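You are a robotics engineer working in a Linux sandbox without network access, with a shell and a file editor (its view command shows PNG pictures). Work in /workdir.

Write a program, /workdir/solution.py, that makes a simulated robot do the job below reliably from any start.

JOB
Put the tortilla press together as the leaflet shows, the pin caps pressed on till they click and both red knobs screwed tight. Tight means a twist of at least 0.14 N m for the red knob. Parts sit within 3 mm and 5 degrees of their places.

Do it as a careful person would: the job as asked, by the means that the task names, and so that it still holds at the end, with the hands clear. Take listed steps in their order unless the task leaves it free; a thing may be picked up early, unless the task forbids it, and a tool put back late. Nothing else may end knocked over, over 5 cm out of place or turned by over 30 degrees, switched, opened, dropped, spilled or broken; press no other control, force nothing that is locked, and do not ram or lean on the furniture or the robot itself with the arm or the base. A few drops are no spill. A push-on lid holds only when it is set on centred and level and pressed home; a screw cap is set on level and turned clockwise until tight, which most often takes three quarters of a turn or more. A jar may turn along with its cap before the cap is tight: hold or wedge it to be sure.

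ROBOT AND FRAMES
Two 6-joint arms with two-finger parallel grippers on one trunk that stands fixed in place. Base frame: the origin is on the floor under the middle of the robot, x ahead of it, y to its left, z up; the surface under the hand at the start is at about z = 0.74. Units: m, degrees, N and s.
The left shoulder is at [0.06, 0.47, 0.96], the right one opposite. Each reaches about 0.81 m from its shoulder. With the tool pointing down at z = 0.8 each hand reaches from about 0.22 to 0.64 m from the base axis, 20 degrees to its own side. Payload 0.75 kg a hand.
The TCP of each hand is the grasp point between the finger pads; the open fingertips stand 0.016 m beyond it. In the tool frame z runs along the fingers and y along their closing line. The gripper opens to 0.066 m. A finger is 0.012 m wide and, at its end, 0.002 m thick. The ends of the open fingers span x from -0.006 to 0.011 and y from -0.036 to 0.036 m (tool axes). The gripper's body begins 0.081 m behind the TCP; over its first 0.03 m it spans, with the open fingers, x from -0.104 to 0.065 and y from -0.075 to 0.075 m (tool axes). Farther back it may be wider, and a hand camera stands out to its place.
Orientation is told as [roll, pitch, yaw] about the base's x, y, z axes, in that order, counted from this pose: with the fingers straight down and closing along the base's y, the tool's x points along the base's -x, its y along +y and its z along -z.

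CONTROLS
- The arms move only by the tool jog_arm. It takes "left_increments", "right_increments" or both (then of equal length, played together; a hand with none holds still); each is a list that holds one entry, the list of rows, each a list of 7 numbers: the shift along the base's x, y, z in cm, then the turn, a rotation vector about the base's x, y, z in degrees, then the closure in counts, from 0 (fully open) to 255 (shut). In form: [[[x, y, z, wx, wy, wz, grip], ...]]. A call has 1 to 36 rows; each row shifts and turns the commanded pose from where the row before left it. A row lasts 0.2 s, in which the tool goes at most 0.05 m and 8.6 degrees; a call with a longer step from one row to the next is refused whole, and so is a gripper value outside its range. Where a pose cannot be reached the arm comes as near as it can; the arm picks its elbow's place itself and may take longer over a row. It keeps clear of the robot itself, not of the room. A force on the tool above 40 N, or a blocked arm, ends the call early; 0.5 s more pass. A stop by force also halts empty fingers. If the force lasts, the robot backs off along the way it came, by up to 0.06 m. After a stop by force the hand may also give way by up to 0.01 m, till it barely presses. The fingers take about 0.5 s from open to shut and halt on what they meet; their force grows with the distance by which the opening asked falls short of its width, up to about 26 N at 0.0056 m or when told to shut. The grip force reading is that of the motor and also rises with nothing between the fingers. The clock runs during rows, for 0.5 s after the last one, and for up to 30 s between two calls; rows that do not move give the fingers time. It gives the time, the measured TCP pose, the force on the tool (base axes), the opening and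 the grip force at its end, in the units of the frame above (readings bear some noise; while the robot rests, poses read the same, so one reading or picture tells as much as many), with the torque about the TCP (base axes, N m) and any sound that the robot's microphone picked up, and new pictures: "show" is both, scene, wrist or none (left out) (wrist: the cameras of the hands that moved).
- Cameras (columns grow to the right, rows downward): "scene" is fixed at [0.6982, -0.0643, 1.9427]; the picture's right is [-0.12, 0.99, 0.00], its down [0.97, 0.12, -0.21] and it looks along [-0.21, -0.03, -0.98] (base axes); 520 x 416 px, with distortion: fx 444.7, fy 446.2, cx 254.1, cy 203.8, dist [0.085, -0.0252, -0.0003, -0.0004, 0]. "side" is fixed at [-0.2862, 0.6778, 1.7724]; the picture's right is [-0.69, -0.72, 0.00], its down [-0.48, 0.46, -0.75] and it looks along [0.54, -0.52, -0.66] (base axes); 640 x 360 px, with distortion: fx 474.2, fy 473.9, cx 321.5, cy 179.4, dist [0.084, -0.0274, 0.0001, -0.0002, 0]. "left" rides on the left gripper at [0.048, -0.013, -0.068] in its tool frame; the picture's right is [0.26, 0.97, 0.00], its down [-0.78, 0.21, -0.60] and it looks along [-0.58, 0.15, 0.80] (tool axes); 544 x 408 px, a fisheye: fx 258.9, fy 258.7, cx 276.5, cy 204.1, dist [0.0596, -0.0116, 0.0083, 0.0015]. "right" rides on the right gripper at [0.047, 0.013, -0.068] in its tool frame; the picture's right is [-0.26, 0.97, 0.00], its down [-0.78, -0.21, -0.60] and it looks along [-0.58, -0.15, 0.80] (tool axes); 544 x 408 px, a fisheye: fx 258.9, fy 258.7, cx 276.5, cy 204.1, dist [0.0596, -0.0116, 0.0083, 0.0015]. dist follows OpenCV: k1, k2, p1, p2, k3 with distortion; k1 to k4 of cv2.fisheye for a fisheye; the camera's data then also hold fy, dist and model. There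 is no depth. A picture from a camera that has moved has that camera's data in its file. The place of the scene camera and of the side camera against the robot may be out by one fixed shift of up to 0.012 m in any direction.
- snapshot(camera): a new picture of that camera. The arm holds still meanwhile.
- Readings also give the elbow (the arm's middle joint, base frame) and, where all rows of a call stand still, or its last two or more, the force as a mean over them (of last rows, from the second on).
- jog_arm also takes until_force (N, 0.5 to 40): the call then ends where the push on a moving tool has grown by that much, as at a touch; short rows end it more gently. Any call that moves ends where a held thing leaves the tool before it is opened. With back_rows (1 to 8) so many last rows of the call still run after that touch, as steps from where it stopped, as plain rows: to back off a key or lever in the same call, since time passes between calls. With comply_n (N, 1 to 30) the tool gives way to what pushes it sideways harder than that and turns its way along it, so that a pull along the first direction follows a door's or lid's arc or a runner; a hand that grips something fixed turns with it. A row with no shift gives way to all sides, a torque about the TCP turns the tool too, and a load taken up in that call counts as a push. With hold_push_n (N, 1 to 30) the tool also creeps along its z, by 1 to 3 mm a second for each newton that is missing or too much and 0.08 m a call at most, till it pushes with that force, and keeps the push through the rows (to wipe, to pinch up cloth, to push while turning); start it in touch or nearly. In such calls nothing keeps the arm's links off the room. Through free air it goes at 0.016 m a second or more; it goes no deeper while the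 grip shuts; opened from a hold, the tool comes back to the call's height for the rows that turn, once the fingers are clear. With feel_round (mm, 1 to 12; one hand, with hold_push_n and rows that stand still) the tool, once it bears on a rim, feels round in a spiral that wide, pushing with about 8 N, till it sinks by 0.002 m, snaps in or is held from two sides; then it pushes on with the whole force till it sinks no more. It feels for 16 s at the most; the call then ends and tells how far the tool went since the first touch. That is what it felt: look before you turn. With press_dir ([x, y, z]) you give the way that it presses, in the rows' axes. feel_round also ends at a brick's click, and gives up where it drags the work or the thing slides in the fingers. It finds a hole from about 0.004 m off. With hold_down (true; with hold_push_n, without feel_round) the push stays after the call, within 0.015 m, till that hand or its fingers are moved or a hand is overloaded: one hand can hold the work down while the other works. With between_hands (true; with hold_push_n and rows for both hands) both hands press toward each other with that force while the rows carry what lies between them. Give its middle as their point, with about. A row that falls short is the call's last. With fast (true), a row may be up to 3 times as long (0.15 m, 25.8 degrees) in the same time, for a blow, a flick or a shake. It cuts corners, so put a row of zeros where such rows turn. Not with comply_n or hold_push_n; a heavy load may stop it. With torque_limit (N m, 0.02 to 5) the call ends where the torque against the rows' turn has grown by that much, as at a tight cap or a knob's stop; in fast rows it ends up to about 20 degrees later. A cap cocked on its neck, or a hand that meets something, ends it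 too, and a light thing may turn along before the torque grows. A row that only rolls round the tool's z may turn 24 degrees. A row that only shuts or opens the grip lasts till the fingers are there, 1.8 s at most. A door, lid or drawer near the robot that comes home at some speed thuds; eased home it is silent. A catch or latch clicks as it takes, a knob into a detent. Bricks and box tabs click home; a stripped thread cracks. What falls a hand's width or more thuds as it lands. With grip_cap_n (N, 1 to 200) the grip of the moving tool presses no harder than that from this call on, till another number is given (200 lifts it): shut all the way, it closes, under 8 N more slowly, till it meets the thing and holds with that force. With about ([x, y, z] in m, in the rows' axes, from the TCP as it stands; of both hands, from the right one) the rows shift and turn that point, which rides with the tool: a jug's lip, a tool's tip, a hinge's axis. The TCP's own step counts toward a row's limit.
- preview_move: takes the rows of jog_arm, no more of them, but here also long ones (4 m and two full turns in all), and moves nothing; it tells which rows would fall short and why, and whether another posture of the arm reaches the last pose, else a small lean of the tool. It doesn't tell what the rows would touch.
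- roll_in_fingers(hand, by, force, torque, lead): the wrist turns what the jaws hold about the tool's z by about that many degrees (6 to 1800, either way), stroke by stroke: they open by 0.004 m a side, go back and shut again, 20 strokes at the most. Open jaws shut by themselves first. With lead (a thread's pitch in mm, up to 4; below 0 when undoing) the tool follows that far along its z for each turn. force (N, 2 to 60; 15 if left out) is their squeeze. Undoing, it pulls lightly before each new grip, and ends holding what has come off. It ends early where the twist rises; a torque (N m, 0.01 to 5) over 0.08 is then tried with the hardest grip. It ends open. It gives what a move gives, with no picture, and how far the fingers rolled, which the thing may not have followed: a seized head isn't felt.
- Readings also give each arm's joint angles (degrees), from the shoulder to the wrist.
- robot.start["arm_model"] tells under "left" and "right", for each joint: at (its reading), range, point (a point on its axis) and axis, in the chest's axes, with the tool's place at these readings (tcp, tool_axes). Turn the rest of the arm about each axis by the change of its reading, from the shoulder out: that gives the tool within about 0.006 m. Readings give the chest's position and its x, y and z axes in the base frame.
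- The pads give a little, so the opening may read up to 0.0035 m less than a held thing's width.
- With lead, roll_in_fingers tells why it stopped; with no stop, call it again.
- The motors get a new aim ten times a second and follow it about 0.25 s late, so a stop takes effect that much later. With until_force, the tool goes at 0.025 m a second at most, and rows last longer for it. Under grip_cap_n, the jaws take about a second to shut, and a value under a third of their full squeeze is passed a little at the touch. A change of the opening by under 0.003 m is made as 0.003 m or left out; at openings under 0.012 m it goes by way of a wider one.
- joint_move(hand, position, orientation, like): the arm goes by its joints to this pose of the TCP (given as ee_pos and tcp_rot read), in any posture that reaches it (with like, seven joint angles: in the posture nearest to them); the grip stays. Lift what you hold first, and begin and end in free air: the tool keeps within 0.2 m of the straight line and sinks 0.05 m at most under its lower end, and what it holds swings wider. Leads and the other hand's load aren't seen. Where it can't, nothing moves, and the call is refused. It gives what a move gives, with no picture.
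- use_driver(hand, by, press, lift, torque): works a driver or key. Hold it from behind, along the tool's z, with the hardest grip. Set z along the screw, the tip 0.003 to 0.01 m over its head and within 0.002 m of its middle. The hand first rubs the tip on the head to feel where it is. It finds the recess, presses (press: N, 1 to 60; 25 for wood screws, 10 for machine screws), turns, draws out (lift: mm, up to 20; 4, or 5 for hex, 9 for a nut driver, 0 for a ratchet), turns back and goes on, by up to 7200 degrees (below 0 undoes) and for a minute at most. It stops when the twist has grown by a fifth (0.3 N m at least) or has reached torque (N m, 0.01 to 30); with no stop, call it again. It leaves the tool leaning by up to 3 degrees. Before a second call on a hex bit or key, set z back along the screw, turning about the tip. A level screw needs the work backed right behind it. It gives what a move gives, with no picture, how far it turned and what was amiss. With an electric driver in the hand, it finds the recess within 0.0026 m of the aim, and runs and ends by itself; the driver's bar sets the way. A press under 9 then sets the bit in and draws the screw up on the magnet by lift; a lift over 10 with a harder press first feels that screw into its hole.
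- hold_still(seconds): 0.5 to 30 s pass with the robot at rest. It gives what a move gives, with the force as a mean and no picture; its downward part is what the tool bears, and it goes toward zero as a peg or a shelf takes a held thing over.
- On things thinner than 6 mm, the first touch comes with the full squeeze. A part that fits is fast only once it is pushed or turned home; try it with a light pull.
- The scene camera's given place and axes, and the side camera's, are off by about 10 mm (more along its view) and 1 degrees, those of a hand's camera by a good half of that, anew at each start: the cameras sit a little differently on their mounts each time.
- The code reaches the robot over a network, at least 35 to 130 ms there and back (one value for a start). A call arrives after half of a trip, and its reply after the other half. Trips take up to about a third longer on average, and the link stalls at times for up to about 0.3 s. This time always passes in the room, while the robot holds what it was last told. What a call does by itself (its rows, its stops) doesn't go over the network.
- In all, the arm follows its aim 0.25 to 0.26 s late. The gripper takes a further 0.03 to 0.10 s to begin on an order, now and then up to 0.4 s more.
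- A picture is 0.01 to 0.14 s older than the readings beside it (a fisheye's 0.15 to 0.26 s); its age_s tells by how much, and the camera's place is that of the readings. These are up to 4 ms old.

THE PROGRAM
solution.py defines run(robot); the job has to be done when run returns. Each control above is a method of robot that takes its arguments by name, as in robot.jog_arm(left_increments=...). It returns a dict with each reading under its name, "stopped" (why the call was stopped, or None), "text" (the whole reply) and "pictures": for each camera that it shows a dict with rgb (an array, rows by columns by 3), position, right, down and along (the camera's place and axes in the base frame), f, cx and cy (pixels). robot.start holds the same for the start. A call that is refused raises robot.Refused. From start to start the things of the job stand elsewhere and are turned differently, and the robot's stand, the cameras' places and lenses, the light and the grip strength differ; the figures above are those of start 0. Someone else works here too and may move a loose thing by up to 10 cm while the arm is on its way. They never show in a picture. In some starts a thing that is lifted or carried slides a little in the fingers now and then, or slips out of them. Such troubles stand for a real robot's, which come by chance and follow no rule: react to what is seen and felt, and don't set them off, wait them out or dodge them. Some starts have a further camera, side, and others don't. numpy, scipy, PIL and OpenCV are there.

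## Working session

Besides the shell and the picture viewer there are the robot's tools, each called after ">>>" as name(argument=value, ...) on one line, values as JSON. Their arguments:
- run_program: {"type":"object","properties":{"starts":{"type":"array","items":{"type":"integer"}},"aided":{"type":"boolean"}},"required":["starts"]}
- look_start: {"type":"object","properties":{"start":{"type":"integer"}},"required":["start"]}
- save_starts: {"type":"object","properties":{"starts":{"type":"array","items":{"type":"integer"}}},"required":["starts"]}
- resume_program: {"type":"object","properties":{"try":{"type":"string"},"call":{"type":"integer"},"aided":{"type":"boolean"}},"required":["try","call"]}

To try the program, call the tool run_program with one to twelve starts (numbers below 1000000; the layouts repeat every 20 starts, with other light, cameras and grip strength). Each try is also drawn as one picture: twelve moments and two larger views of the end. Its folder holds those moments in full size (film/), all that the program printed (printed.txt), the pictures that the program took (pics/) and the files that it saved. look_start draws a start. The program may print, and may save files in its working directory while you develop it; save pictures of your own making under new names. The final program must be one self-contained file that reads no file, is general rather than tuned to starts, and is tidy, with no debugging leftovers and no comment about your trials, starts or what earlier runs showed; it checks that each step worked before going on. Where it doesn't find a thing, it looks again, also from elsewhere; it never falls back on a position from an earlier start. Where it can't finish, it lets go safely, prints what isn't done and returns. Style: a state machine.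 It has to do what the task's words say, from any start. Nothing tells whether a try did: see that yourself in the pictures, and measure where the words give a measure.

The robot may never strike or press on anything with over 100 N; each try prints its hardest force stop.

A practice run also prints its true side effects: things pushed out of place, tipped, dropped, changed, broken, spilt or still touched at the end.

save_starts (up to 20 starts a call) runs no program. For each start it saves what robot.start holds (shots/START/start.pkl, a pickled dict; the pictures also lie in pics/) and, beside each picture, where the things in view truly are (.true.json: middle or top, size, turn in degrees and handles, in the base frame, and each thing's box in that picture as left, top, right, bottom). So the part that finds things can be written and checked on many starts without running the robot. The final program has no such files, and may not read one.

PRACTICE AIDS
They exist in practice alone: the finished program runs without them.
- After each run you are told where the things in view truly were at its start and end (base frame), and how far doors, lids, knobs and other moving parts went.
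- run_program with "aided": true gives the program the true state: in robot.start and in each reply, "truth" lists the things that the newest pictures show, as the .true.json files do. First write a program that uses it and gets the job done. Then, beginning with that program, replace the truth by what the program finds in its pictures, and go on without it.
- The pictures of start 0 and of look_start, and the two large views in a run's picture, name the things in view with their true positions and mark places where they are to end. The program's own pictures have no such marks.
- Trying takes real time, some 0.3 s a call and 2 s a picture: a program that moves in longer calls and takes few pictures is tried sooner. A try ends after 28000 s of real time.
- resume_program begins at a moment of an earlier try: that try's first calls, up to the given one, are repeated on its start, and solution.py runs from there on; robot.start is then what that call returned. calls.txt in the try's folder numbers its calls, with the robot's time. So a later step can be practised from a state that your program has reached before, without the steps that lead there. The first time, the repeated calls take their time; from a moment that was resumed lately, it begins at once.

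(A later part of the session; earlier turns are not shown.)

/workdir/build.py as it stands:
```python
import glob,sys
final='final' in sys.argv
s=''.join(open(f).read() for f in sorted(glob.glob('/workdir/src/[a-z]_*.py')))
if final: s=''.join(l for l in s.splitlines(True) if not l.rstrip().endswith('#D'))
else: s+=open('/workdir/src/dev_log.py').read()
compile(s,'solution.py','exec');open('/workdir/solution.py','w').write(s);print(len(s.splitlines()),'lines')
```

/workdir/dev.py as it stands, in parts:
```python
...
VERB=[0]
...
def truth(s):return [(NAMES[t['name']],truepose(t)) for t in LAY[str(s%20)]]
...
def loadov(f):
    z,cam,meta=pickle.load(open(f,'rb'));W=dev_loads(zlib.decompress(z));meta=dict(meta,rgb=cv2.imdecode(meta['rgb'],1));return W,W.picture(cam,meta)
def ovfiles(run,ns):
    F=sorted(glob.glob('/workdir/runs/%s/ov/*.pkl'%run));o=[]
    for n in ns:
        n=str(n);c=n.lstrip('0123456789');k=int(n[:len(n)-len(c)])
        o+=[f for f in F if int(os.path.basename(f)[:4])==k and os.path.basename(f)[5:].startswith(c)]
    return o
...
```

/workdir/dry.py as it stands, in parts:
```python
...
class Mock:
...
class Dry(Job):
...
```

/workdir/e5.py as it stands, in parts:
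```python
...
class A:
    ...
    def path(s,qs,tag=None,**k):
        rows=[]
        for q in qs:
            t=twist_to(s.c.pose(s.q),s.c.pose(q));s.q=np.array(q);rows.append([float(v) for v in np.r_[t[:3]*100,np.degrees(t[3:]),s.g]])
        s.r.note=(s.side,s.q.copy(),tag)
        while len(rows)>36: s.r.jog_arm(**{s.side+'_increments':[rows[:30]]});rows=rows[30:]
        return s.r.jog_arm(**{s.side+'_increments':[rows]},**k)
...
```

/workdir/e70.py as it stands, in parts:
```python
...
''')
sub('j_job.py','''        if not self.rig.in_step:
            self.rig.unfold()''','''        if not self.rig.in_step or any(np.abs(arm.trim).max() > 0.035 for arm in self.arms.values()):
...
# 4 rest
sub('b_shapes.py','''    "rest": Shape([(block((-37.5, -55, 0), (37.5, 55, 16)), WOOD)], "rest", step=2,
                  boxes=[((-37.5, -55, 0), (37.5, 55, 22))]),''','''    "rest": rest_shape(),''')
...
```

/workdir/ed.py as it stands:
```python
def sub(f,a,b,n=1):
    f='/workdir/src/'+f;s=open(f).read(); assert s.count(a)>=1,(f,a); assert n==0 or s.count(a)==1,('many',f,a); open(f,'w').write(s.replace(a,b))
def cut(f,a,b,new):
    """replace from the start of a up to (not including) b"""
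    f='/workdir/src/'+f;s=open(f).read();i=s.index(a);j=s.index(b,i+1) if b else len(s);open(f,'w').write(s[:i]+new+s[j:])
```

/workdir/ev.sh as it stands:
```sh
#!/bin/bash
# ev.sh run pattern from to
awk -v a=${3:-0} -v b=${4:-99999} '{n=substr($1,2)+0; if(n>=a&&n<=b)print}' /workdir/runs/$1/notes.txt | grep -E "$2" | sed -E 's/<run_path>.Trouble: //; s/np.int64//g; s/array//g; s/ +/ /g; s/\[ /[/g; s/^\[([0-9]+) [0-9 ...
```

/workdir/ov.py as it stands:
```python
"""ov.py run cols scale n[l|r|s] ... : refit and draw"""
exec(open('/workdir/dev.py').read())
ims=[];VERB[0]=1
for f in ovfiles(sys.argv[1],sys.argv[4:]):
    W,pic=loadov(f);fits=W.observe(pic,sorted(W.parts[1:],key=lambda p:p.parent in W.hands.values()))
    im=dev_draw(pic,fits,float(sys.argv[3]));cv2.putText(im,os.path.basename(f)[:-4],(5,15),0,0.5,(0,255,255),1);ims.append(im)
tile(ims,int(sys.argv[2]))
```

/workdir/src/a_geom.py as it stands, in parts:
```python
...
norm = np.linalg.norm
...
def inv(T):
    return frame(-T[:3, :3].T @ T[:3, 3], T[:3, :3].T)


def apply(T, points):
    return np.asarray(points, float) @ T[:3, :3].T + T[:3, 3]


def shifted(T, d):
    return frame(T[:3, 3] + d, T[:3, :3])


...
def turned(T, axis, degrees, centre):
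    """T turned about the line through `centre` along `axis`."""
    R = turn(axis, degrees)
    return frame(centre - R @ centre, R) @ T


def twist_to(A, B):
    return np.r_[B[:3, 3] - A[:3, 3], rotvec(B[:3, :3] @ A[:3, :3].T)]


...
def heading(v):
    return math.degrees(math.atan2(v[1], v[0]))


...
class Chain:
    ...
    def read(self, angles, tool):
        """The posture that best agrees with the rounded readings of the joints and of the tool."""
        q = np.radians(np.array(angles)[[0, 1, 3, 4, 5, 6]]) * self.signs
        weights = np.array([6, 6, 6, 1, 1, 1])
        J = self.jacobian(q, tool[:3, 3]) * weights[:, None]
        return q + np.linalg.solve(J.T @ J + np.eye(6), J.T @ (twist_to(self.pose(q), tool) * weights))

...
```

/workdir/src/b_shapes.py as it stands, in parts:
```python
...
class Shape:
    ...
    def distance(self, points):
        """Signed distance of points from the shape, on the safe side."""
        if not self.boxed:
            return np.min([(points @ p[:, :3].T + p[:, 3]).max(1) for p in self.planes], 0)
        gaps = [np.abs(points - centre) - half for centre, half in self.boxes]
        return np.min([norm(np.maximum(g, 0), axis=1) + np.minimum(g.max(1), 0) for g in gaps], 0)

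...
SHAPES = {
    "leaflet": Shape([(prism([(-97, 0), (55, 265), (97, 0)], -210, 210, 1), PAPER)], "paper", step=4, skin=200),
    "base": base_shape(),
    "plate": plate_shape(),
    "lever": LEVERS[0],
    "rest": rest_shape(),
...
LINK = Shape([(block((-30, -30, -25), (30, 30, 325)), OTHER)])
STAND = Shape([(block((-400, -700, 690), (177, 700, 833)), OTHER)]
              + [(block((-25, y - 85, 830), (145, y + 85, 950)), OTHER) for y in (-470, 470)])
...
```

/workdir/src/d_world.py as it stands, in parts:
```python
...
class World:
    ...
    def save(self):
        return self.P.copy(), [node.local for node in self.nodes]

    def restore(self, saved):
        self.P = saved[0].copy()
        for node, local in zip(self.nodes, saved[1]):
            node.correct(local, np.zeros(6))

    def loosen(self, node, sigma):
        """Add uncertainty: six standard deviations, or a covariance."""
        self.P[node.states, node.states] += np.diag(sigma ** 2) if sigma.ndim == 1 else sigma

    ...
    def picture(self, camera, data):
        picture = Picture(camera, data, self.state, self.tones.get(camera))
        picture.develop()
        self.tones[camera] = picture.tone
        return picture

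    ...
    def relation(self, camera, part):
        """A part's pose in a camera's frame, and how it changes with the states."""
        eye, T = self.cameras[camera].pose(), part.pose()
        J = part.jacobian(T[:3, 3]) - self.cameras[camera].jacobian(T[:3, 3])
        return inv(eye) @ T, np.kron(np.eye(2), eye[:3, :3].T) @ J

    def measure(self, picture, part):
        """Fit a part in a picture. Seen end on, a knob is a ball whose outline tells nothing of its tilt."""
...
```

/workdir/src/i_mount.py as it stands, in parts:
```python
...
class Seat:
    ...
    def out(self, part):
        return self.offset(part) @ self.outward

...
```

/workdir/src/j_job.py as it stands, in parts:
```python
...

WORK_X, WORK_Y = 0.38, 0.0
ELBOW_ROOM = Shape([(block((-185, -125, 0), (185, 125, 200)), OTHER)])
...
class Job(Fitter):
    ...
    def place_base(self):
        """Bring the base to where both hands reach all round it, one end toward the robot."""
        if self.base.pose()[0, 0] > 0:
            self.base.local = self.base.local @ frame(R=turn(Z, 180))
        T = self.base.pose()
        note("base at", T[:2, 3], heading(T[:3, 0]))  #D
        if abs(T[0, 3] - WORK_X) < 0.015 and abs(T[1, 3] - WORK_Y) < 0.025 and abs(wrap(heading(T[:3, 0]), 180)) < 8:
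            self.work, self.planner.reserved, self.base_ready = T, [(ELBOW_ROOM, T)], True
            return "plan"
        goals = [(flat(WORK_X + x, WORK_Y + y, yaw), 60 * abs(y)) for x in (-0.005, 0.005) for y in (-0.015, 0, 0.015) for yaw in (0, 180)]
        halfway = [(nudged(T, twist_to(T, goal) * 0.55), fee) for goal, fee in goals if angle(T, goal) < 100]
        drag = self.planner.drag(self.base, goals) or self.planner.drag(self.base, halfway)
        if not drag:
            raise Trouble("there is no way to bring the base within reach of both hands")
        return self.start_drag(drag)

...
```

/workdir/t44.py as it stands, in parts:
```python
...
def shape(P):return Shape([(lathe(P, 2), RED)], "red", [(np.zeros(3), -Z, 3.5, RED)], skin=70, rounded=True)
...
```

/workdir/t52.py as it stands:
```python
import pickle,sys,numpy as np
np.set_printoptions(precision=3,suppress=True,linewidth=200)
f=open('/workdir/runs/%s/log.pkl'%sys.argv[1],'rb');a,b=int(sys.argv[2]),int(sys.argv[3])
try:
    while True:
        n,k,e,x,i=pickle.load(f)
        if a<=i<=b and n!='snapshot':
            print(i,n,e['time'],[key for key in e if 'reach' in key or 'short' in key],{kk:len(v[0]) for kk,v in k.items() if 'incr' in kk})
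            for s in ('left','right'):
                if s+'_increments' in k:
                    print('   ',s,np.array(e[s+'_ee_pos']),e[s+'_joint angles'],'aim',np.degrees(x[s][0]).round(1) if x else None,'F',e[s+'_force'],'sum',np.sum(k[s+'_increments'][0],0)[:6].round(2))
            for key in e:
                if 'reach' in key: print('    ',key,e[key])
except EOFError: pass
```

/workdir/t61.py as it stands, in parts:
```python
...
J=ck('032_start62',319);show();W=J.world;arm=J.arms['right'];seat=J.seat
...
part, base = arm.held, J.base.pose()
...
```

View /workdir/runs/034_start68/film.png

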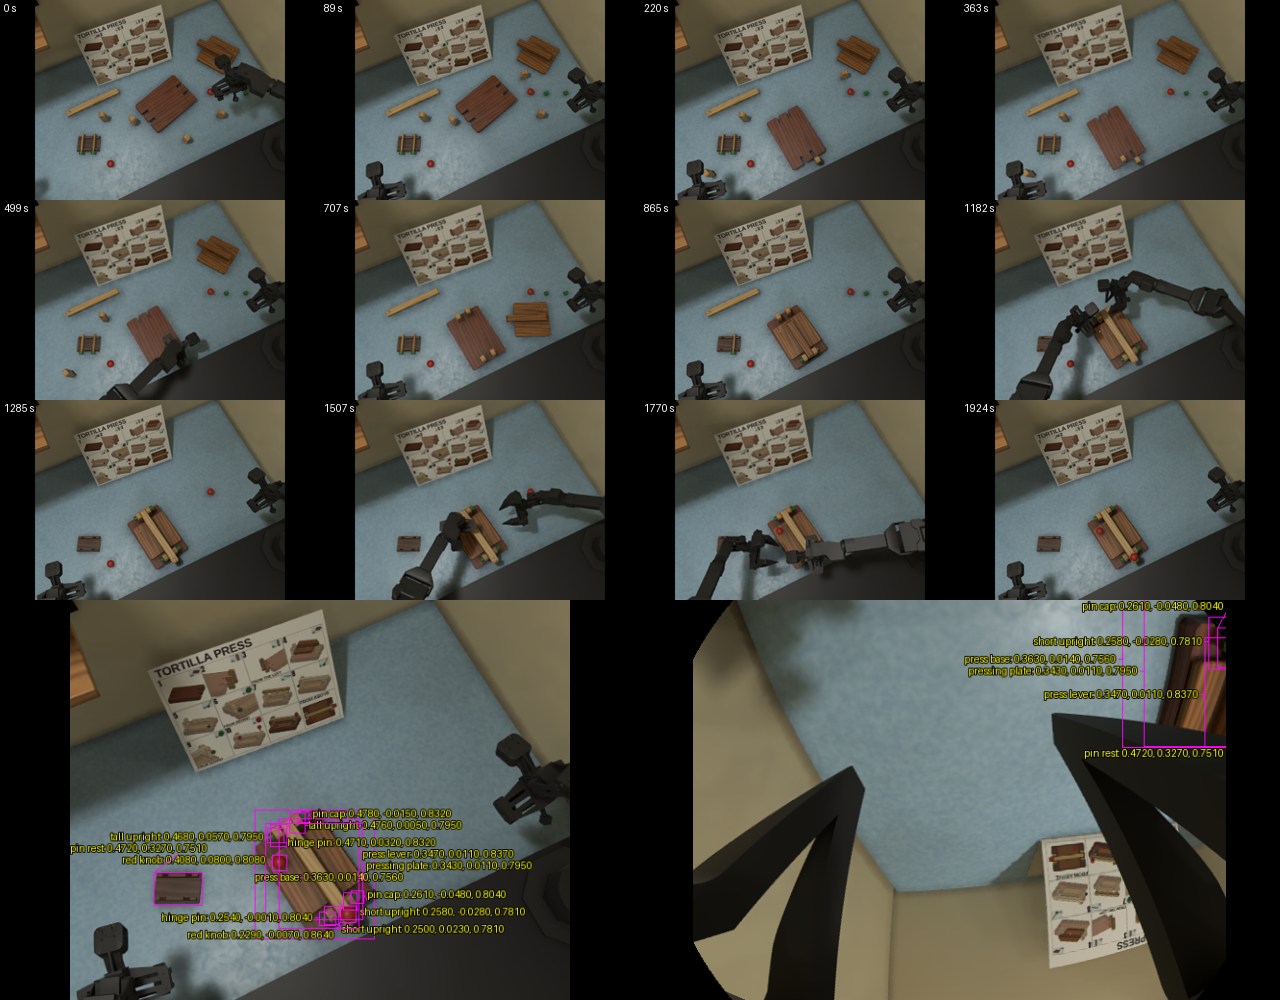

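```bash
cd /workdir && export OMP_NUM_THREADS=1; for r in runs/034_* runs/032_*; do r=$(basename $r); echo $r $(W=90 ./ev.sh $r "base at|drag [0-9.]+ base" | sed -E 's/^[0-9]+ //; s/drag [0-9.]+ base (left|right) \[[^]]*\]/->/; s/base at//; s/\[\]//; s/(\.[0-9]{3})[0-9]+/\1/g' | tail -4 | tr '\n' ' '); done | cut -c1-190; W=170 ./ev.sh 034_start77 "." 205 245 | grep -v "^[0-9]* *\(left\|right\|scene\) \|settled" | head -40
```

```text
034_start64 -> [0.375 -0. ] [0.364 0.01 ] -178.107 -> [0.385 0.015] [0.395 0.021] -179.480
034_start66 [0.4 -0.065] 177.459 -> [0.375 -0.015] [0.374 -0.021] 174.645
034_start68 -> [0.375 0.015] ['tall'] [0.497 -0.099] 105.090 -> [0.385 0. ] [0.366 0.022] -174.245
034_start69 -> [0.385 0. ] ['tall'] [0.488 -0.057] -91.846 -> [0.385 -0.015] [0.378 -0.001] -177.458
034_start70 -> [0.375 -0. ] [0.352 0.022] -173.438 -> [0.375 -0. ] [0.367 -0.002] 179.330
034_start72 -> [0.375 0. ] [0.39 -0.055] -169.466 -> [0.375 -0.015] [0.37 -0.015] 179.253
034_start73 -> [0.385 -0.015] [0.537 -0.029] -94.978 -> [0.385 0. ] [0.381 0.007] -179.710
034_start75 -> [0.385 0. ] [0.362 -0.088] -93.032 -> [0.385 -0. ] [0.381 0.017] -174.183
034_start77 -> [0.375 0. ] [0.365 -0.019] 175.070 -> [0.385 -0. ] [0.38 0.001] -178.693
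034_start79 [0.444 -0.038] 117.230 -> [0.385 -0. ] [0.375 -0.022] 173.308
032_start60 -> [0.375 -0.015] [0.361 -0.036] 174.407 -> [0.375 -0.015] [0.379 -0.018] 179.731
032_start61 [0.412 -0.048] 160.981 -> [0.375 -0. ] [0.367 0.005] -178.144
032_start62 -> [0.375 0.015] ['knob'] [0.505 -0.124] -96.187 -> [0.385 -0. ] [0.38 0.007] -178.665
032_start63 -> [0.385 0.015] [0.371 0.033] -174.851 -> [0.375 0.015] [0.376 0.015] -179.897
032_start65 -> [0.375 -0. ] [0.362 0.007] -177.847 -> [0.375 0.015] [0.387 0.02 ] 179.536
032_start67 -> [0.375 0. ] ['tall'] [0.536 -0.106] -96.900 -> [0.375 -0.015] [0.369 -0.007] -178.275
032_start71 -> [0.375 0. ] ['tall'] [0.484 -0.107] -178.050 -> [0.385 -0.015] [0.394 -0.02 ] 179.016
032_start74 [0.486 -0.032] 177.657 -> [0.375 -0.015] [0.369 -0.012] -179.470
032_start76 -> [0.385 0.015] ['tall'] [0.52 -0.068] -95.669 -> [0.385 0.015] [0.381 0.018] 179.138
032_start78 -> [0.375 -0.015] [0.362 -0.009] -179.656 -> [0.385 -0.015] [0.395 -0.023] 177.458
205 look scene 
205 == STATE plan
205 carry tall cost 11.4 direct 16.5 ((0), (6)) [([0.287, 0.187])]
205 == STATE take
207 look left rest:1.00/35/0.8 tall:0.94/97/1.6
209 look left tall:0.98/142/1.2
214 gripped tall 28.8 force 29.4
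218 look left base:1.00/34/0.7 plate:1.00/13/0.3 lever:0.92/11/0.3 rest:0.96/34/1.1 short:1.00/21/0.5 short:0.85/33/0.7 pin:0.95/38/4.4 knob:1.00/19/0.5 cap:1.00/12/0.4 c
218 align tall 0 18.3 [0.912 0.595 -16.981 -1.548 -0.286 0.377] []
220 look left base:1.00/34/0.5 plate:1.00/14/0.3 rest:1.00/30/0.7 short:0.95/19/0.3 short:0.86/36/0.7 pin:0.92/32/1.4 knob:1.00/20/0.3 cap:1.00/12/0.3 cap:1.00/14/0.2 tal
220 align tall 1 0.8 [0.453 0.081 -0.232 -0.392 0.205 0.074] []
223 TROUBLE the tall doesn't get down to the table ['take', 'put_down', 'stand']
223 == STATE recover
226 shifted tall left 0.44 3.8 -> 0.97 3.6 [2.825 -16.911 -2.242 13.393 2.398 1.381]
226 look left rest:0.90/25/1.0 pin:0.96/41/0.9 pin:0.98/44/1.6 tall:0.97/166/3.6
226 align tall 0 30.0 [-1.242 -5.979 -8.302 15.311 -1.55 0.196] []
228 look left rest:0.98/40/0.9 pin:0.99/48/0.5 tall:0.96/169/0.3
228 align tall 1 2.4 [0.886 0.616 1.673 0.214 -0.117 0.021] []
233 look left rest:0.99/51/0.6 tall:0.98/114/1.2 pin:0.97/62/0.7 pin:0.98/53/0.8
233 == STATE take_stock
235 look scene 
235 == STATE plan
235 carry tall cost 12.7 direct 18.1 ((0), (6)) [([0.284, 0.186])]
235 == STATE take
237 look left base:1.00/88/0.6 rest:0.98/83/1.5 tall:0.99/104/1.1 short:1.00/12/0.4 short:0.84/32/0.6 pin:0.94/68/1.0 pin:0.94/64/1.0 knob:1.00/18/0.4 knob:0.89/28/0.5 ca
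239 look left base:1.00/88/0.5 rest:0.95/60/1.1 tall:1.00/142/0.9 short:0.91/11/0.3 short:0.67/31/0.2 pin:0.99/64/0.9 pin:0.92/59/0.9 knob:1.00/12/0.5 knob:0.92/12/0.3 ca
241 gripped tall 28.8 force 30.0
244 look left base:1.00/45/0.9 short:1.00/22/0.7 short:0.86/29/0.6 knob:1.00/20/0.6 tall:0.68/123/2.7
244 align tall 0 16.2 [0.797 0.741 -15.183 -1.278 0.548 0.008] []
```

```bash
cd /workdir && export OMP_NUM_THREADS=1; W=330 ./ev.sh 034_start77 "look" 218 220 | cut -c150-; python3 t52.py 034_start77 219 225 2>&1 | cut -c1-220; python3 ov.py 034_start77 4 0.62 209l 218l 220l 226l
```

```text
0.5 cap:1.00/12/0.4 cap:1.00/14/0.3 tall:0.70/134/1.0
3 cap:1.00/14/0.2 tall:0.68/130/0.7
219 jog_arm 375.6 [] {'left_increments': 3}
    left [0.287 0.184 0.827] [50.7, 15.8, 0.0, 117.6, 2.4, 44.4, -39.8] aim [-50.4  15.7 117.8  -3.1  43.6  40.5] F [-0.7, 0.2, 6.7] sum [ 0.18  0.19 -1.69 -1.47 -0.36  0.42]
220 jog_arm 376.5 [] {'left_increments': 1}
    left [0.287 0.184 0.827] [50.7, 15.8, 0.0, 117.6, 2.4, 44.4, -39.8] aim [-50.4  15.7 117.8  -3.1  43.6  40.5] F [0.3, 0.0, 8.2] sum [0. 0. 0. 0. 0. 0.]
221 jog_arm 378.0 [] {'left_increments': 4}
    left [0.288 0.177 0.826] [50.8, 16.0, 0.0, 117.6, 3.4, 42.4, -40.5] aim [-50.2  17.5 118.3  -3.6  41.2  41.1] F [-4.3, 1.0, 24.3] sum [ 0.04  0.02 -1.3  -0.25  0.14  0.11]
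222 jog_arm 379.6 [] {'left_increments': 5}
    left [0.289 0.177 0.826] [50.7, 16.0, 0.0, 117.7, 3.8, 42.1, -41.0] aim [-50.2  17.5 118.4  -3.3  41.5  40.8] F [-3.3, 1.0, 24.1] sum [-0.07  0.19 -0.07  0.47  0.1   0.1 ]
223 jog_arm 381.1 [] {'left_increments': 4}
    left [0.288 0.176 0.856] [50.5, 12.0, 0.0, 116.3, 4.2, 47.3, -41.6] aim [-50.8  10.7 115.6  -4.3  47.1  41.4] F [-0.2, -0.6, -3.3] sum [ 0.36 -1.58  5.5  -3.76 -1.87 -0.89]
224 jog_arm 390.1 [] {'left_increments': 36}
    left [0.286 0.289 0.845] [37.4, 2.4, 0.0, 132.9, 2.6, 42.8, 110.0] aim [ -37.     1.3  133.4   -2.3   42.3 -116.4] F [3.7, -1.7, -2.3] sum [ -0.22  11.82  -1.94  -0.87  14.88 163.59]
225 jog_arm 391.9 [] {'left_increments': 6}
    left [0.286 0.294 0.844] [36.8, 2.0, 0.0, 133.6, 2.5, 42.5, 115.5] aim [ -37.     1.3  133.4   -2.3   42.3 -116.4] F [2.5, -2.2, -1.9] sum [-0.09  0.4  -0.07 -0.02  0.37  6.15]
shifted tall left 0.44 3.8 -> 0.97 3.6 [  2.82 -16.91  -2.24  13.39   2.4    1.38]
```

View /workdir/v/a.png

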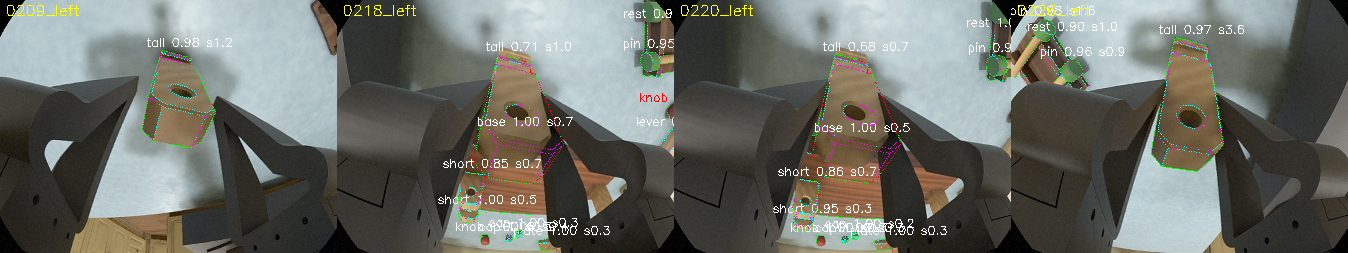

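```bash
cd /workdir && sed -n 1,297p src/d_world.py | sed -n '64,297p'
```

```text
        J[:, self.states] = self.chain.jacobian(self.q + self.local, point)
        return J


class Part(Node):
    def __init__(self, slot, kind):
        super().__init__(slot, None, np.eye(4))
        self.kind, self.shape, self.known = kind, SHAPES[kind], False
        self.doubt, self.certainty, self.play = 0, 0.0, TABLE_PLAY


class World:
    """One Kalman filter over the arms' offsets, the cameras' places and the parts' poses."""

    KINDS = ("leaflet", "base", "plate", "lever", "rest", "tall", "tall", "short", "short",
             "pin", "pin", "knob", "knob", "cap", "cap")

    def __init__(self, start):
        self.rng = np.random.default_rng(0)
        self.P = np.zeros((STATES, STATES))
        slots = itertools.count()
        chest = np.array(start["chest position"])
        self.chains = {s: Chain(start["arm_model"][s], chest) for s in SIDES}
        self.flanges = {s: Flange(next(slots), self.chains[s]) for s in SIDES}
        self.hands = {s: Node(next(slots), self.flanges[s], np.eye(4)) for s in SIDES}
        self.state, self.tones, self.cameras = None, {}, {}
        self.set_state(self.read_state(start))
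        for name, data in start["pictures"].items():
            axes = Rotation.from_matrix(np.c_[data["right"], data["down"], data["along"]])
            given = frame(data["position"], axes.as_matrix())
            if name in SIDES:
                given = inv(self.flanges[name].pose()) @ given
            self.cameras[name] = Node(next(slots), self.hands.get(name), given)
        self.parts = [Part(next(slots), kind) for kind in self.KINDS]
        self.nodes = [*self.flanges.values(), *self.hands.values(), *self.cameras.values(), *self.parts]
        self.doubt_calibration()

    def of_kind(self, kind):
        return [p for p in self.parts if p.kind == kind]

    def read_state(self, reply):
        state = {}
        for s in SIDES:
            R = Rotation.from_euler("xyz", reply[s + "_tcp_rot"], degrees=True).as_matrix() @ TOOL_DOWN
            state[s] = (self.chains[s].read(reply[s + "_joint angles"], frame(reply[s + "_ee_pos"], R)),
                        reply[s + "_opening"])
        return state

    def set_state(self, state):
        """Take over joint readings. The farther an arm has moved, the less is known of its hand's play."""
        for s in SIDES:
            moved = np.abs(state[s][0] - self.state[s][0]).max() if self.state else 1.0
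            kept, hand = math.exp(-moved / 0.25), self.hands[s]
            self.flanges[s].read(state[s][0])
            hand.local = nudged(np.eye(4), kept * twist_to(np.eye(4), hand.local))
            self.P[hand.states] *= kept
            self.P[:, hand.states] *= kept
            self.loosen(hand, HAND_PLAY * math.sqrt(1 - kept ** 2))
        self.state = state

    def save(self):
        return self.P.copy(), [node.local for node in self.nodes]

    def restore(self, saved):
        self.P = saved[0].copy()
        for node, local in zip(self.nodes, saved[1]):
            node.correct(local, np.zeros(6))

    def loosen(self, node, sigma):
        """Add uncertainty: six standard deviations, or a covariance."""
        self.P[node.states, node.states] += np.diag(sigma ** 2) if sigma.ndim == 1 else sigma

    def reset(self, node, sigma):
        self.P[node.states] = self.P[:, node.states] = 0
        self.loosen(node, sigma)

    def put(self, part, parent, local, sigma, play=TABLE_PLAY):
        """Give a part a pose in its parent's frame; `play` is how it could shift there unnoticed."""
        part.parent, part.local, part.known, part.doubt, part.play = parent, local, True, 0, play
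        self.reset(part, sigma)

    def doubt_calibration(self):
        for s in SIDES:
            self.reset(self.flanges[s], JOINT_OFFSETS)
        for name, camera in self.cameras.items():
            R = camera.local[:3, :3]
            shift, tilt = ((4, 4, 9), 0.7) if name in SIDES else ((12, 12, 20), 1.2)
            axes = np.kron(np.eye(2), R) * sigmas(shift, tilt)
            self.reset(camera, axes @ axes.T)

    def picture(self, camera, data):
        picture = Picture(camera, data, self.state, self.tones.get(camera))
        picture.develop()
        self.tones[camera] = picture.tone
        return picture

    def posture(self, side):
        return self.flanges[side].q + self.flanges[side].local

    def arm_shapes(self, side, hand=None):
        """The arm's shapes with their poses: as it is, or with the hand at the given pose."""
        chain, half = self.chains[side], self.state[side][1] / 2
        hand, q = (self.hands[side].pose(), self.posture(side)) if hand is None else (hand, chain.solve(hand))
        links = ((chain.shoulder, q[1] + chain.bend), (chain.links(q)[1], q[1] + q[2]))
        return ([(PALM, hand)] + [(f, hand @ frame(Y * half * s)) for f, s in zip(FINGERS, (1, -1))]
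                + [(LINK, frame(at, spin(2, q[0]) @ spin(1, pitch))) for at, pitch in links])

    def scene_from(self, camera, without=()):
        """All known shapes with their poses in a camera's frame."""
        view = inv(self.cameras[camera].pose())
        things = [(p.shape, p.pose()) for p in self.parts if p.known and p not in without] + ROOM
        for side in SIDES:
            things += self.arm_shapes(side)[side == camera:]
        return [(shape, view @ T) for shape, T in things]

    def relation(self, camera, part):
        """A part's pose in a camera's frame, and how it changes with the states."""
        eye, T = self.cameras[camera].pose(), part.pose()
        J = part.jacobian(T[:3, 3]) - self.cameras[camera].jacobian(T[:3, 3])
        return inv(eye) @ T, np.kron(np.eye(2), eye[:3, :3].T) @ J

    def measure(self, picture, part):
        """Fit a part in a picture. Seen end on, a knob is a ball whose outline tells nothing of its tilt."""
        C, A = self.relation(picture.camera, part)
        if not picture.shows(picture.project(apply(C, part.shape.skin))).any():
            return None
        far = norm(apply(C, part.shape.bound[:3]))
        end_on = (unit(C[:3, 3]) @ C[:3, 2]) ** 4 * (part.kind == "knob")
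        floor = np.diag(sigmas(0.1 + 0.8 * far, 0.1) ** 2)
        cover = A @ self.P @ A.T + floor
        fit = fit_shape(picture, part.shape, C, cover, self.scene_from(picture.camera, [part]), self.rng)
        if fit is None:
            return None
        found, edges = fit
        soften = np.linalg.inv(np.eye(6) + edges.H @ (floor + end_on * about(C[:3, 2] * 0.022, 0, sigmas(0, 12))))
        edges.H, edges.g, edges.pose = soften @ edges.H, soften @ edges.g, found
        pull = edges.H @ twist_to(C, found) + edges.g
        shift = cover @ np.linalg.solve(np.eye(6) + edges.H @ cover, pull)
        edges.surprise = math.sqrt(max(shift @ np.linalg.solve(cover, shift), 0))
        edges.doubtful = edges.support >= 20 and (edges.quality < 0.65 or edges.surprise > 4.5)
        return edges

    def absorb(self, camera, part, edges):
        """Iterated Kalman update with one fitted pose."""
        before, change = [n.local for n in self.nodes], np.zeros(STATES)
        for _ in range(4):
            C, A = self.relation(camera, part)
            gain = self.P @ A.T @ np.linalg.inv(np.eye(6) + edges.H @ A @ self.P @ A.T)
            step = gain @ (edges.H @ (twist_to(C, edges.pose) + A @ change) + edges.g) - change
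            change += step
            for node, local in zip(self.nodes, before):
                node.correct(local, change[node.states])
            if np.abs(step).max() < 0.004:
                break
        self.P -= gain @ edges.H @ A @ self.P
        self.P = (self.P + self.P.T) / 2

    def stands_level(self, part, other):
        """Learn that a held part has been set on the table on which the other part lies."""
        point, up = part.pose()[:3, 3], np.r_[part.parent.pose()[2, :3], 0, 0, 0] * 0.0015
        self.loosen(part, np.outer(up, up))
        h = (part.jacobian(point) - other.jacobian(point))[2]
        gain = self.P @ h / (h @ self.P @ h + 0.0001 ** 2)
        change = gain * (other.pose()[2, 3] - point[2])
        for node in self.nodes:
            node.correct(node.local, change[node.states])
        self.P -= np.outer(gain, h @ self.P)

    def check_direction(self, picture, part):
        """Gather what the holes and studs tell about which end is which; turn the part round if it is wrong."""
        flip = frame(R=turn(Z, 180))
        C, scene = self.relation(picture.camera, part)[0], self.scene_from(picture.camera, [part])
        part.certainty += mark_contrast(picture, part.shape, C, scene)
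        part.certainty -= mark_contrast(picture, part.shape, C @ flip, scene)
        if part.certainty < 0:
            part.local, part.certainty = part.local @ flip, -part.certainty

    def bare_share(self, picture, part):
        """How much of the place where a part should show is bare cloth."""
        C, shape = self.relation(picture.camera, part)[0], part.shape
        points, middle = apply(C, shape.skin), apply(C, shape.bound[:3])
        facing = -np.sum(unit(points) * unit(shape.skin_area @ C[:3, :3].T), 1) > 0.4
        points += unit(middle - points) * min(2 * norm(middle) / picture.focal[0], 0.006)
        uv = picture.project(points)
        use = facing & picture.shows(uv)
        use[use] = cast_all(self.scene_from(picture.camera, [part]), unit(points[use]))[0] > norm(points[use], axis=1)
        return float(sample(picture.maps[CLOTH], uv[None, use]).mean()) if use.sum() > 0.3 * facing.sum() + 2 else 0.0

    def track(self, picture, part, may_shift):
        """Fit a part where it is expected; if that doesn't suit, allow for its having shifted."""
        edges = self.measure(picture, part)
        if may_shift and edges and edges.doubtful:
            firm = self.P.copy()
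            for loose in (part, part.parent)[:1 + (part.kind == "knob" and part.parent in self.parts)]:
                self.loosen(loose, loose.play)
            again = self.measure(picture, part)
            needed = max(0.7, edges.quality + (0.15 if edges.surprise < 4.5 else -0.05))
            if again and again.support >= 20 and again.cornered and again.quality > needed:
                note("shifted", part.kind, picture.camera, "%.2f %.1f -> %.2f %.1f" % (edges.quality, edges.surprise, again.quality, again.surprise), twist_to(self.relation(picture.camera, part)[0], again.pose) * np.r_[[1000] * 3, [57.3] * 3])  #D
                return again
            self.P = firm
        return edges

    def learn(self, picture, part, edges):
        """Take over a fit if it is good enough."""
        edges.taken = edges.quality > 0.55 and edges.support >= 10 and edges.surprise < 6
        if edges.taken:
            self.absorb(picture.camera, part, edges)
            part.doubt = 0
            if part.kind in ("lever", "cap") and part.parent is None:
                self.check_direction(picture, part)
        return edges

    def observe(self, picture, parts, trust=False):
        """Fit these parts in a picture, the doubtful ones last, and learn from the good fits. Returns the fits by
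        part. A part hasn't shifted if something that is mounted on it is plainly still in its place."""
        fits, doubtful = {}, []
        for part in parts:
            edges = self.measure(picture, part) if part.known else None
            if edges and edges.doubtful and not trust:
                doubtful.append(part)
            elif edges:
                fits[part] = self.learn(picture, part, edges)
        for part in doubtful:
            anchored = any(p.parent is part and e.taken and e.support >= 40 and e.quality > 0.8 for p, e in fits.items())
            edges = self.track(picture, part, not anchored)
            if edges:
                fits[part] = self.learn(picture, part, edges)
        for part, edges in fits.items():
            if not edges.taken and not trust:
                part.doubt += 2 if self.bare_share(picture, part) > 0.3 else edges.support >= 25 and edges.quality < 0.3
        return fits
```

```bash
cd /workdir && export OMP_NUM_THREADS=1; cat > t64.py <<'EOF'
exec(open('/workdir/dev.py').read())
import re
n=0;tot=0
for run in sorted(os.path.basename(d) for d in glob.glob('/workdir/runs/034*')+glob.glob('/workdir/runs/032*')):
    for line in open('/workdir/runs/%s/notes.txt'%run):
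        m=re.match(r'\[(\d+) \d+\] look (\w+) (.*)',line)
        if not m or m[2]=='scene':continue
        low=[(k,float(q)) for k,q,s in re.findall(r'(\w+):([\d.]+)/(\d+)/',m[3]) if 0.65<=float(q)<0.83 and int(s)>=40]
        if not low:continue
        F=ovfiles(run,[m[1]+m[2][0]])
        if not F:continue
        W,pic=loadov(F[0])
        for p in W.parts:
            if p.known and p.parent is W.hands[m[2]] and p.kind in [k for k,q in low]:
                saved=W.save();e=W.measure(pic,p)
                if not e or not 0.65<=e.quality<0.83:continue
                tot+=1;W.loosen(p,p.play);a=W.measure(pic,p);W.restore(saved)
                if a and a.support>=20 and a.cornered and a.quality>e.quality+0.1:
                    print(run,m[1],p.kind,'%.2f -> %.2f'%(e.quality,a.quality),(twist_to(W.relation(pic.camera,p)[0],a.pose)*np.r_[[1000]*3,[57.3]*3]).round(1),flush=True)
print(tot)
EOF
timeout 550 python3 t64.py
```

```text
032_start63 909 knob 0.80 -> 0.94 [ 0.1  0.1  1.6 -0.   0.   0. ]
032_start65 169 tall 0.83 -> 0.93 [ 0.8  1.   2.6 -2.6  0.4  0.6]
032_start65 379 pin 0.73 -> 0.91 [-0.   0.3  0.1  2.2  0.4 -0.2]
032_start65 381 pin 0.79 -> 0.91 [-0.   0.2  0.3  2.4  0.5  0.1]
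032_start65 541 pin 0.82 -> 0.98 [-0.  -0.4 -0.9 -4.9 -1.   0. ]
032_start65 545 pin 0.73 -> 0.92 [ 0.  -0.4 -1.  -5.5 -1.1  0.1]
032_start65 551 pin 0.68 -> 0.98 [-0.1 -0.1 -1.4 -2.8 -0.5  0.4]
032_start67 646 pin 0.81 -> 0.91 [ 0.2 -1.2 -0.5  8.1  1.7  0.1]
032_start67 648 pin 0.81 -> 0.97 [-0.1  0.2 -0.6 -1.6 -0.4  0.3]
032_start67 909 knob 0.78 -> 0.91 [ 0.4  2.2  2.6 -8.8  0.5  0.4]
032_start67 916 knob 0.66 -> 0.82 [-0.2 -1.6  0.5  3.8 -0.7 -0.4]
032_start67 921 knob 0.67 -> 0.83 [-0.  -2.2 -0.   5.6 -0.3 -0.2]
032_start74 331 pin 0.81 -> 0.93 [-0.   0.6 -2.6 -1.2 -0.2  0.3]
032_start74 555 pin 0.82 -> 0.96 [ 0.1 -0.1 -1.7 -4.3 -0.9 -0.1]
032_start78 186 tall 0.83 -> 0.96 [-0.  -0.2 -0.6  0.7 -0.1  0. ]
032_start78 200 tall 0.77 -> 0.92 [-0.1 -0.2 -0.8  0.8 -0.  -0.1]
032_start78 538 pin 0.78 -> 0.92 [-0.1  1.3 -0.9 -2.4 -0.5 -0.2]
032_start78 540 pin 0.79 -> 0.97 [-0.1  1.3 -0.8 -2.2 -0.5  0.1]
034_start64 580 pin 0.78 -> 0.96 [ 0.  -1.6  7.1  5.3  0.4  1.1]
034_start68 473 pin 0.77 -> 0.93 [-0.   0.4 -1.1 -2.7 -0.5 -0.2]
034_start68 475 pin 0.77 -> 0.93 [-0.   0.3 -1.  -2.7 -0.4 -0.1]
034_start68 479 pin 0.72 -> 0.92 [ 0.   0.3 -0.7 -2.2 -0.4 -0.2]
034_start68 528 cap 0.71 -> 0.81 [ 0.3  0.5 -1.1  2.7  0.5  0.4]
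034_start70 195 tall 0.81 -> 0.99 [ 0.3  1.6 -0.4 -1.4  0.1 -0.5]
034_start70 199 tall 0.78 -> 0.99 [ 0.   1.6 -0.1 -1.3  0.  -0.4]
034_start70 201 tall 0.78 -> 0.99 [-0.1  1.6 -0.1 -1.2 -0.  -0.4]
034_start70 203 tall 0.75 -> 1.00 [-0.1  1.6 -0.1 -1.1 -0.1 -0.4]
034_start70 205 tall 0.75 -> 1.00 [-0.1  1.6 -0.1 -1.1 -0.1 -0.4]
034_start70 207 tall 0.75 -> 1.00 [-0.2  1.5 -0.2 -1.  -0.1 -0.3]
034_start70 209 tall 0.76 -> 1.00 [-0.3  1.5 -0.2 -1.  -0.1 -0.3]
034_start70 245 tall 0.69 -> 0.85 [ 0.1  2.1 -0.2 -1.3  0.  -0.5]
034_start70 365 pin 0.74 -> 0.95 [ 0.2 -2.4  4.  10.2  5.7  0.8]
034_start70 367 pin 0.72 -> 0.90 [ 0.4 -1.8  4.  13.2  3.1  2.2]
034_start70 502 lever 0.74 -> 0.90 [ 0.2 -0.6 -0.5  1.6  0.4  0. ]
034_start70 574 pin 0.72 -> 0.97 [ 0.1 -0.1 -0.5 -3.7 -0.8 -0.2]
034_start70 576 pin 0.66 -> 0.95 [ 0.1  0.  -0.9 -3.6 -0.7 -0.2]
034_start70 578 pin 0.69 -> 0.94 [-0.   0.5 -2.4 -2.  -0.4 -0.1]
034_start70 580 pin 0.74 -> 0.95 [-0.   0.2 -0.9 -1.6 -0.3  0.3]
034_start70 582 pin 0.68 -> 0.98 [-0.1  0.2 -0.9 -1.6 -0.3  0.1]
034_start72 360 plate 0.75 -> 0.86 [-0.6 -1.4 -0.9  0.1 -0.5 -0.2]
034_start72 925 knob 0.79 -> 0.91 [-0.4 -1.4  0.5  4.6 -1.2 -0.8]
034_start72 930 knob 0.78 -> 0.90 [-0.4 -1.4  0.4  4.6 -1.  -0.7]
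034_start73 881 knob 0.80 -> 0.92 [ 0.5  0.6  2.2 -2.   1.3  1. ]
034_start75 464 pin 0.81 -> 0.94 [-0.   0.2 -0.9 -2.1 -0.3  0. ]
034_start75 480 pin 0.75 -> 0.88 [-0.1  0.2 -1.3 -1.6 -0.2  0.3]
034_start77 218 tall 0.71 -> 0.89 [  1.7 -12.1   4.3   7.4   0.8   1.8]
034_start79 232 tall 0.79 -> 0.91 [ 0.4  0.6 -0.  -0.4  0.2  0.1]
034_start79 234 tall 0.79 -> 0.90 [ 0.5  0.5  0.1 -0.3  0.2  0.1]
222
```

```bash
cd /workdir && export OMP_NUM_THREADS=1 && cat > e71.py <<'EOF'
exec(open('ed.py').read())
sub('b_shapes.py',"(177, 700, 833)","(181, 700, 833)")
sub('j_job.py',"WORK_X, WORK_Y = 0.38, 0.0","WORK_X, WORK_Y = 0.383, 0.0")
sub('j_job.py',"abs(T[0, 3] - WORK_X) < 0.015","abs(T[0, 3] - WORK_X) < 0.012")
sub('j_job.py',"for x in (-0.005, 0.005)","for x in (-0.002, 0.004)")
sub('d_world.py',"""        edges.doubtful = edges.support >= 20 and (edges.quality < 0.65 or edges.surprise > 4.5)""",
"""        plain_to_see = part.shape.material == "pale" and part.parent is self.cameras[picture.camera].parent is not None
        edges.doubtful = edges.support >= 20 and (edges.quality < (0.8 if plain_to_see else 0.65) or edges.surprise > 4.5)""")
EOF
python3 e71.py && python3 build.py && cat > t65.py <<'EOF'
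exec(open('/workdir/dev.py').read())
def gap(a,b):
    (ka,A),(kb,B)=a,b
    return min(SHAPES[ka].distance(apply(inv(A)@B,SHAPES[kb].points)).min(),SHAPES[kb].distance(apply(inv(B)@A,SHAPES[ka].points)).min())
if __name__=='__main__':
  from collections import defaultdict
  G=[];D=defaultdict(list)
  for s in range(20):
    L=[t for t in truth(s) if t[0] not in('leaflet',)]
    for k,T in L:D[k].append([*apply(T,SHAPES[k].bound[:3])[:2]])
    G.append(sorted((round(gap(a,b)*1000),a[0],b[0]) for a,b in itertools.combinations(L,2) if {a[0],b[0]}-{'pin','rest'})[:2])
  print(G)
  for k,v in D.items():v=np.array(v);print(k,v.min(0),v.max(0))
  print([ (T[:2,3].round(2),round(heading(T[:3,0]))) for s in range(20) for k,T in truth(s) if k=='leaflet'][:8])
EOF
python3 t65.py
```

```text
2982 lines
[[(30, 'knob', 'cap'), (39, 'tall', 'rest')], [(28, 'lever', 'knob'), (34, 'tall', 'lever')], [(36, 'lever', 'rest'), (37, 'base', 'tall')], [(23, 'base', 'plate'), (27, 'tall', 'knob')], [(24, 'tall', 'lever'), (41, 'base', 'tall')], [(28, 'short', 'cap'), (31, 'short', 'cap')], [(18, 'knob', 'cap'), (21, 'cap', 'cap')], [(40, 'lever', 'pin'), (44, 'short', 'plate')], [(44, 'base', 'tall'), (50, 'knob', 'cap')], [(25, 'base', 'tall'), (31, 'base', 'tall')], [(24, 'tall', 'short'), (25, 'base', 'knob')], [(33, 'pin', 'knob'), (35, 'base', 'tall')], [(37, 'base', 'short'), (42, 'short', 'cap')], [(47, 'knob', 'cap'), (49, 'base', 'knob')], [(36, 'tall', 'rest'), (38, 'tall', 'pin')], [(34, 'base', 'tall'), (38, 'tall', 'tall')], [(33, 'knob', 'cap'), (34, 'base', 'tall')], [(30, 'lever', 'knob'), (33, 'cap', 'cap')], [(30, 'cap', 'cap'), (35, 'short', 'cap')], [(21, 'lever', 'pin'), (28, 'lever', 'pin')]]
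base [ 0.4  -0.12] [ 0.55 -0.01]
short [ 0.26 -0.54] [0.66 0.08]
tall [ 0.2 -0.1] [0.76 0.34]
plate [ 0.54 -0.51] [ 0.69 -0.33]
lever [0.54 0.12] [0.71 0.36]
pin [0.35 0.15] [0.54 0.35]
knob [ 0.22 -0.53] [0.64 0.28]
cap [ 0.27 -0.5 ] [ 0.48 -0.28]
rest [0.35 0.17] [0.53 0.33]
[(array([ 0.77, -0.08]), -1)]
```

```bash
cd /workdir && export OMP_NUM_THREADS=1 && cat > syn.py <<'EOF'
"""syn.py seeds : dry runs on made-up layouts"""
src=open('/workdir/dry.py').read().split("if __name__=='__main__':")[0];exec(src)
real=truth
def gap(a,b):
    (ka,A),(kb,B)=a,b
    if norm((apply(A,SHAPES[ka].bound[:3])-apply(B,SHAPES[kb].bound[:3])))>SHAPES[ka].bound[3]+SHAPES[kb].bound[3]+0.05:return 1
    return min(SHAPES[ka].distance(apply(inv(A)@B,SHAPES[kb].points)).min(),SHAPES[kb].distance(apply(inv(B)@A,SHAPES[ka].points)).min())
POOL=[real(s) for s in range(20)]
def made(seed):
    rng=np.random.default_rng(seed)
    while True:
        L=[]
        for kind in 'base plate lever rest short short tall tall knob knob cap cap'.split():
            for _ in range(60):
                src=POOL[rng.integers(20)];c=[T for k,T in src if k==kind];T=c[rng.integers(len(c))];m=apply(T,SHAPES[kind].bound[:3])
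                a=rng.normal()*8+180*rng.integers(2)*(kind in('base','lever')) if kind in('base','lever','rest','cap') else rng.uniform(0,360)
                M=shifted(turned(np.eye(4),Z,a,m),np.r_[rng.normal(size=2)*0.02,0])
                new=[(kind,M@T)]+[('pin',M@P) for k,P in src if k=='pin' and kind=='rest']
                P=np.vstack([apply(T,SHAPES[k].points) for k,T in new])
                if P[:,0].min()>0.19 and P[:,1].min()>-0.615 and P[:,0].max()<0.86 and all(gap(a,b)>0.02 for a in new for b in L) and (P[:,0].max()<0.68 or abs(P[:,1]+0.07).min()>0.21):L+=new;break
            else:break
        else:return L
if __name__=='__main__':
  args=sys.argv[1:]
  if 'v' in args:VERB[0]=1;args.remove('v')
  for n in map(int,args):
    L=made(n);truth=lambda s:L
    t=time.time();R=Mock(n%20);J=Dry(R);J.n=n%20;J.trace=[]
    try:J.run()
    except Exception:traceback.print_exc()
    print(n,'sim %.0f cpu %.0f'%(R.t,time.time()-t),'setbacks',J.setbacks,'moves',sum(x[:1]=='(' for x in J.trace),'' if all(s.done for s in J.seats) else 'FAILED '+' '.join(x for x in J.trace if x[:1]=='('),flush=True)
EOF
(timeout 570 python3 syn.py $(seq 1 24) | grep -v "put together" | cut -c1-200)
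```

```text
1 sim 1739 cpu 21 setbacks 0 moves 19 
2 sim 1755 cpu 26 setbacks 0 moves 20 
3 sim 1700 cpu 21 setbacks 0 moves 20 
4 sim 1596 cpu 22 setbacks 0 moves 18 
5 sim 1731 cpu 24 setbacks 0 moves 20 
6 sim 1641 cpu 21 setbacks 0 moves 18 
7 sim 1660 cpu 26 setbacks 0 moves 19 
8 sim 1692 cpu 23 setbacks 0 moves 20 
9 sim 1710 cpu 23 setbacks 0 moves 19 
10 sim 1660 cpu 24 setbacks 0 moves 19 
11 sim 1680 cpu 21 setbacks 0 moves 19 
12 sim 1533 cpu 18 setbacks 0 moves 16 
13 sim 1636 cpu 21 setbacks 0 moves 18 
14 sim 1520 cpu 19 setbacks 0 moves 16 
15 sim 1598 cpu 21 setbacks 0 moves 17 
16 sim 1582 cpu 19 setbacks 0 moves 17 
17 sim 1603 cpu 20 setbacks 0 moves 18 
18 sim 1571 cpu 20 setbacks 0 moves 17 
19 sim 1626 cpu 21 setbacks 0 moves 18 
20 sim 1615 cpu 20 setbacks 0 moves 18 
21 sim 1608 cpu 19 setbacks 0 moves 17 
22 sim 1691 cpu 19 setbacks 0 moves 19 
23 sim 1705 cpu 26 setbacks 0 moves 21 
24 sim 1663 cpu 26 setbacks 0 moves 19 
```

```bash
cd /workdir && export OMP_NUM_THREADS=1 && python3 - <<'EOF'
s=open('syn.py').read()
s=s.replace("if __name__=='__main__':\n  args","""def moved(seed):
    rng=np.random.default_rng(seed);L=list(POOL[seed%20]);L=[t for t in L if t[0]!='leaflet'];out=[]
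    for kind in rng.permutation(['base','plate','lever','short','tall','knob','cap'])[:3]:
        for _ in range(50):
            i=rng.choice([i for i,t in enumerate(L) if t[0]==kind]);a=rng.uniform(0,6.3);T=L[i][1];d=np.r_[math.cos(a),math.sin(a),0]*rng.uniform(0.06,0.1)
            new=(kind,shifted(turned(T,Z,rng.normal()*12,T[:3,3]),d));P=apply(new[1],SHAPES[kind].points)
            if P[:,0].min()>0.19 and P[:,1].min()>-0.62 and P[:,0].max()<0.9 and all(gap(new,b)>0.008 for j,b in enumerate(L) if j!=i):L[i]=new;out.append((str(kind),new[1][:2,3].round(2).tolist()));break
    print(out);return L
if __name__=='__main__':
  args""").replace("L=made(n);","L=made(n) if n<100 else moved(n);")
open('syn.py','w').write(s)
EOF
(timeout 575 python3 syn.py $(seq 100 121) | grep -v "put together" | cut -c1-200 > /tmp/syn.txt); grep -B6 "FAILED\|setbacks [1-9]" /tmp/syn.txt | awk '!s[$0]++' | head -60; grep -c "setbacks 0" /tmp/syn.txt
```

```text
   TROUBLE lever Trouble: no hand can get the lever ['run', 'plan', 'start_moving']
Setback: no hand can get the lever.
Not done: lever, lever's pin, lever's cap, plate's knob, lever's knob.
100 sim 939 cpu 20 setbacks 8 moves 14 FAILED (short l*) (DRAG base l) (DRAG base l) (short l) (short r) (tall l) (tall l*) (tall r) (DRAG plate r) (plate r) (pin l) (cap r) (cap r) (cap r)
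21
```

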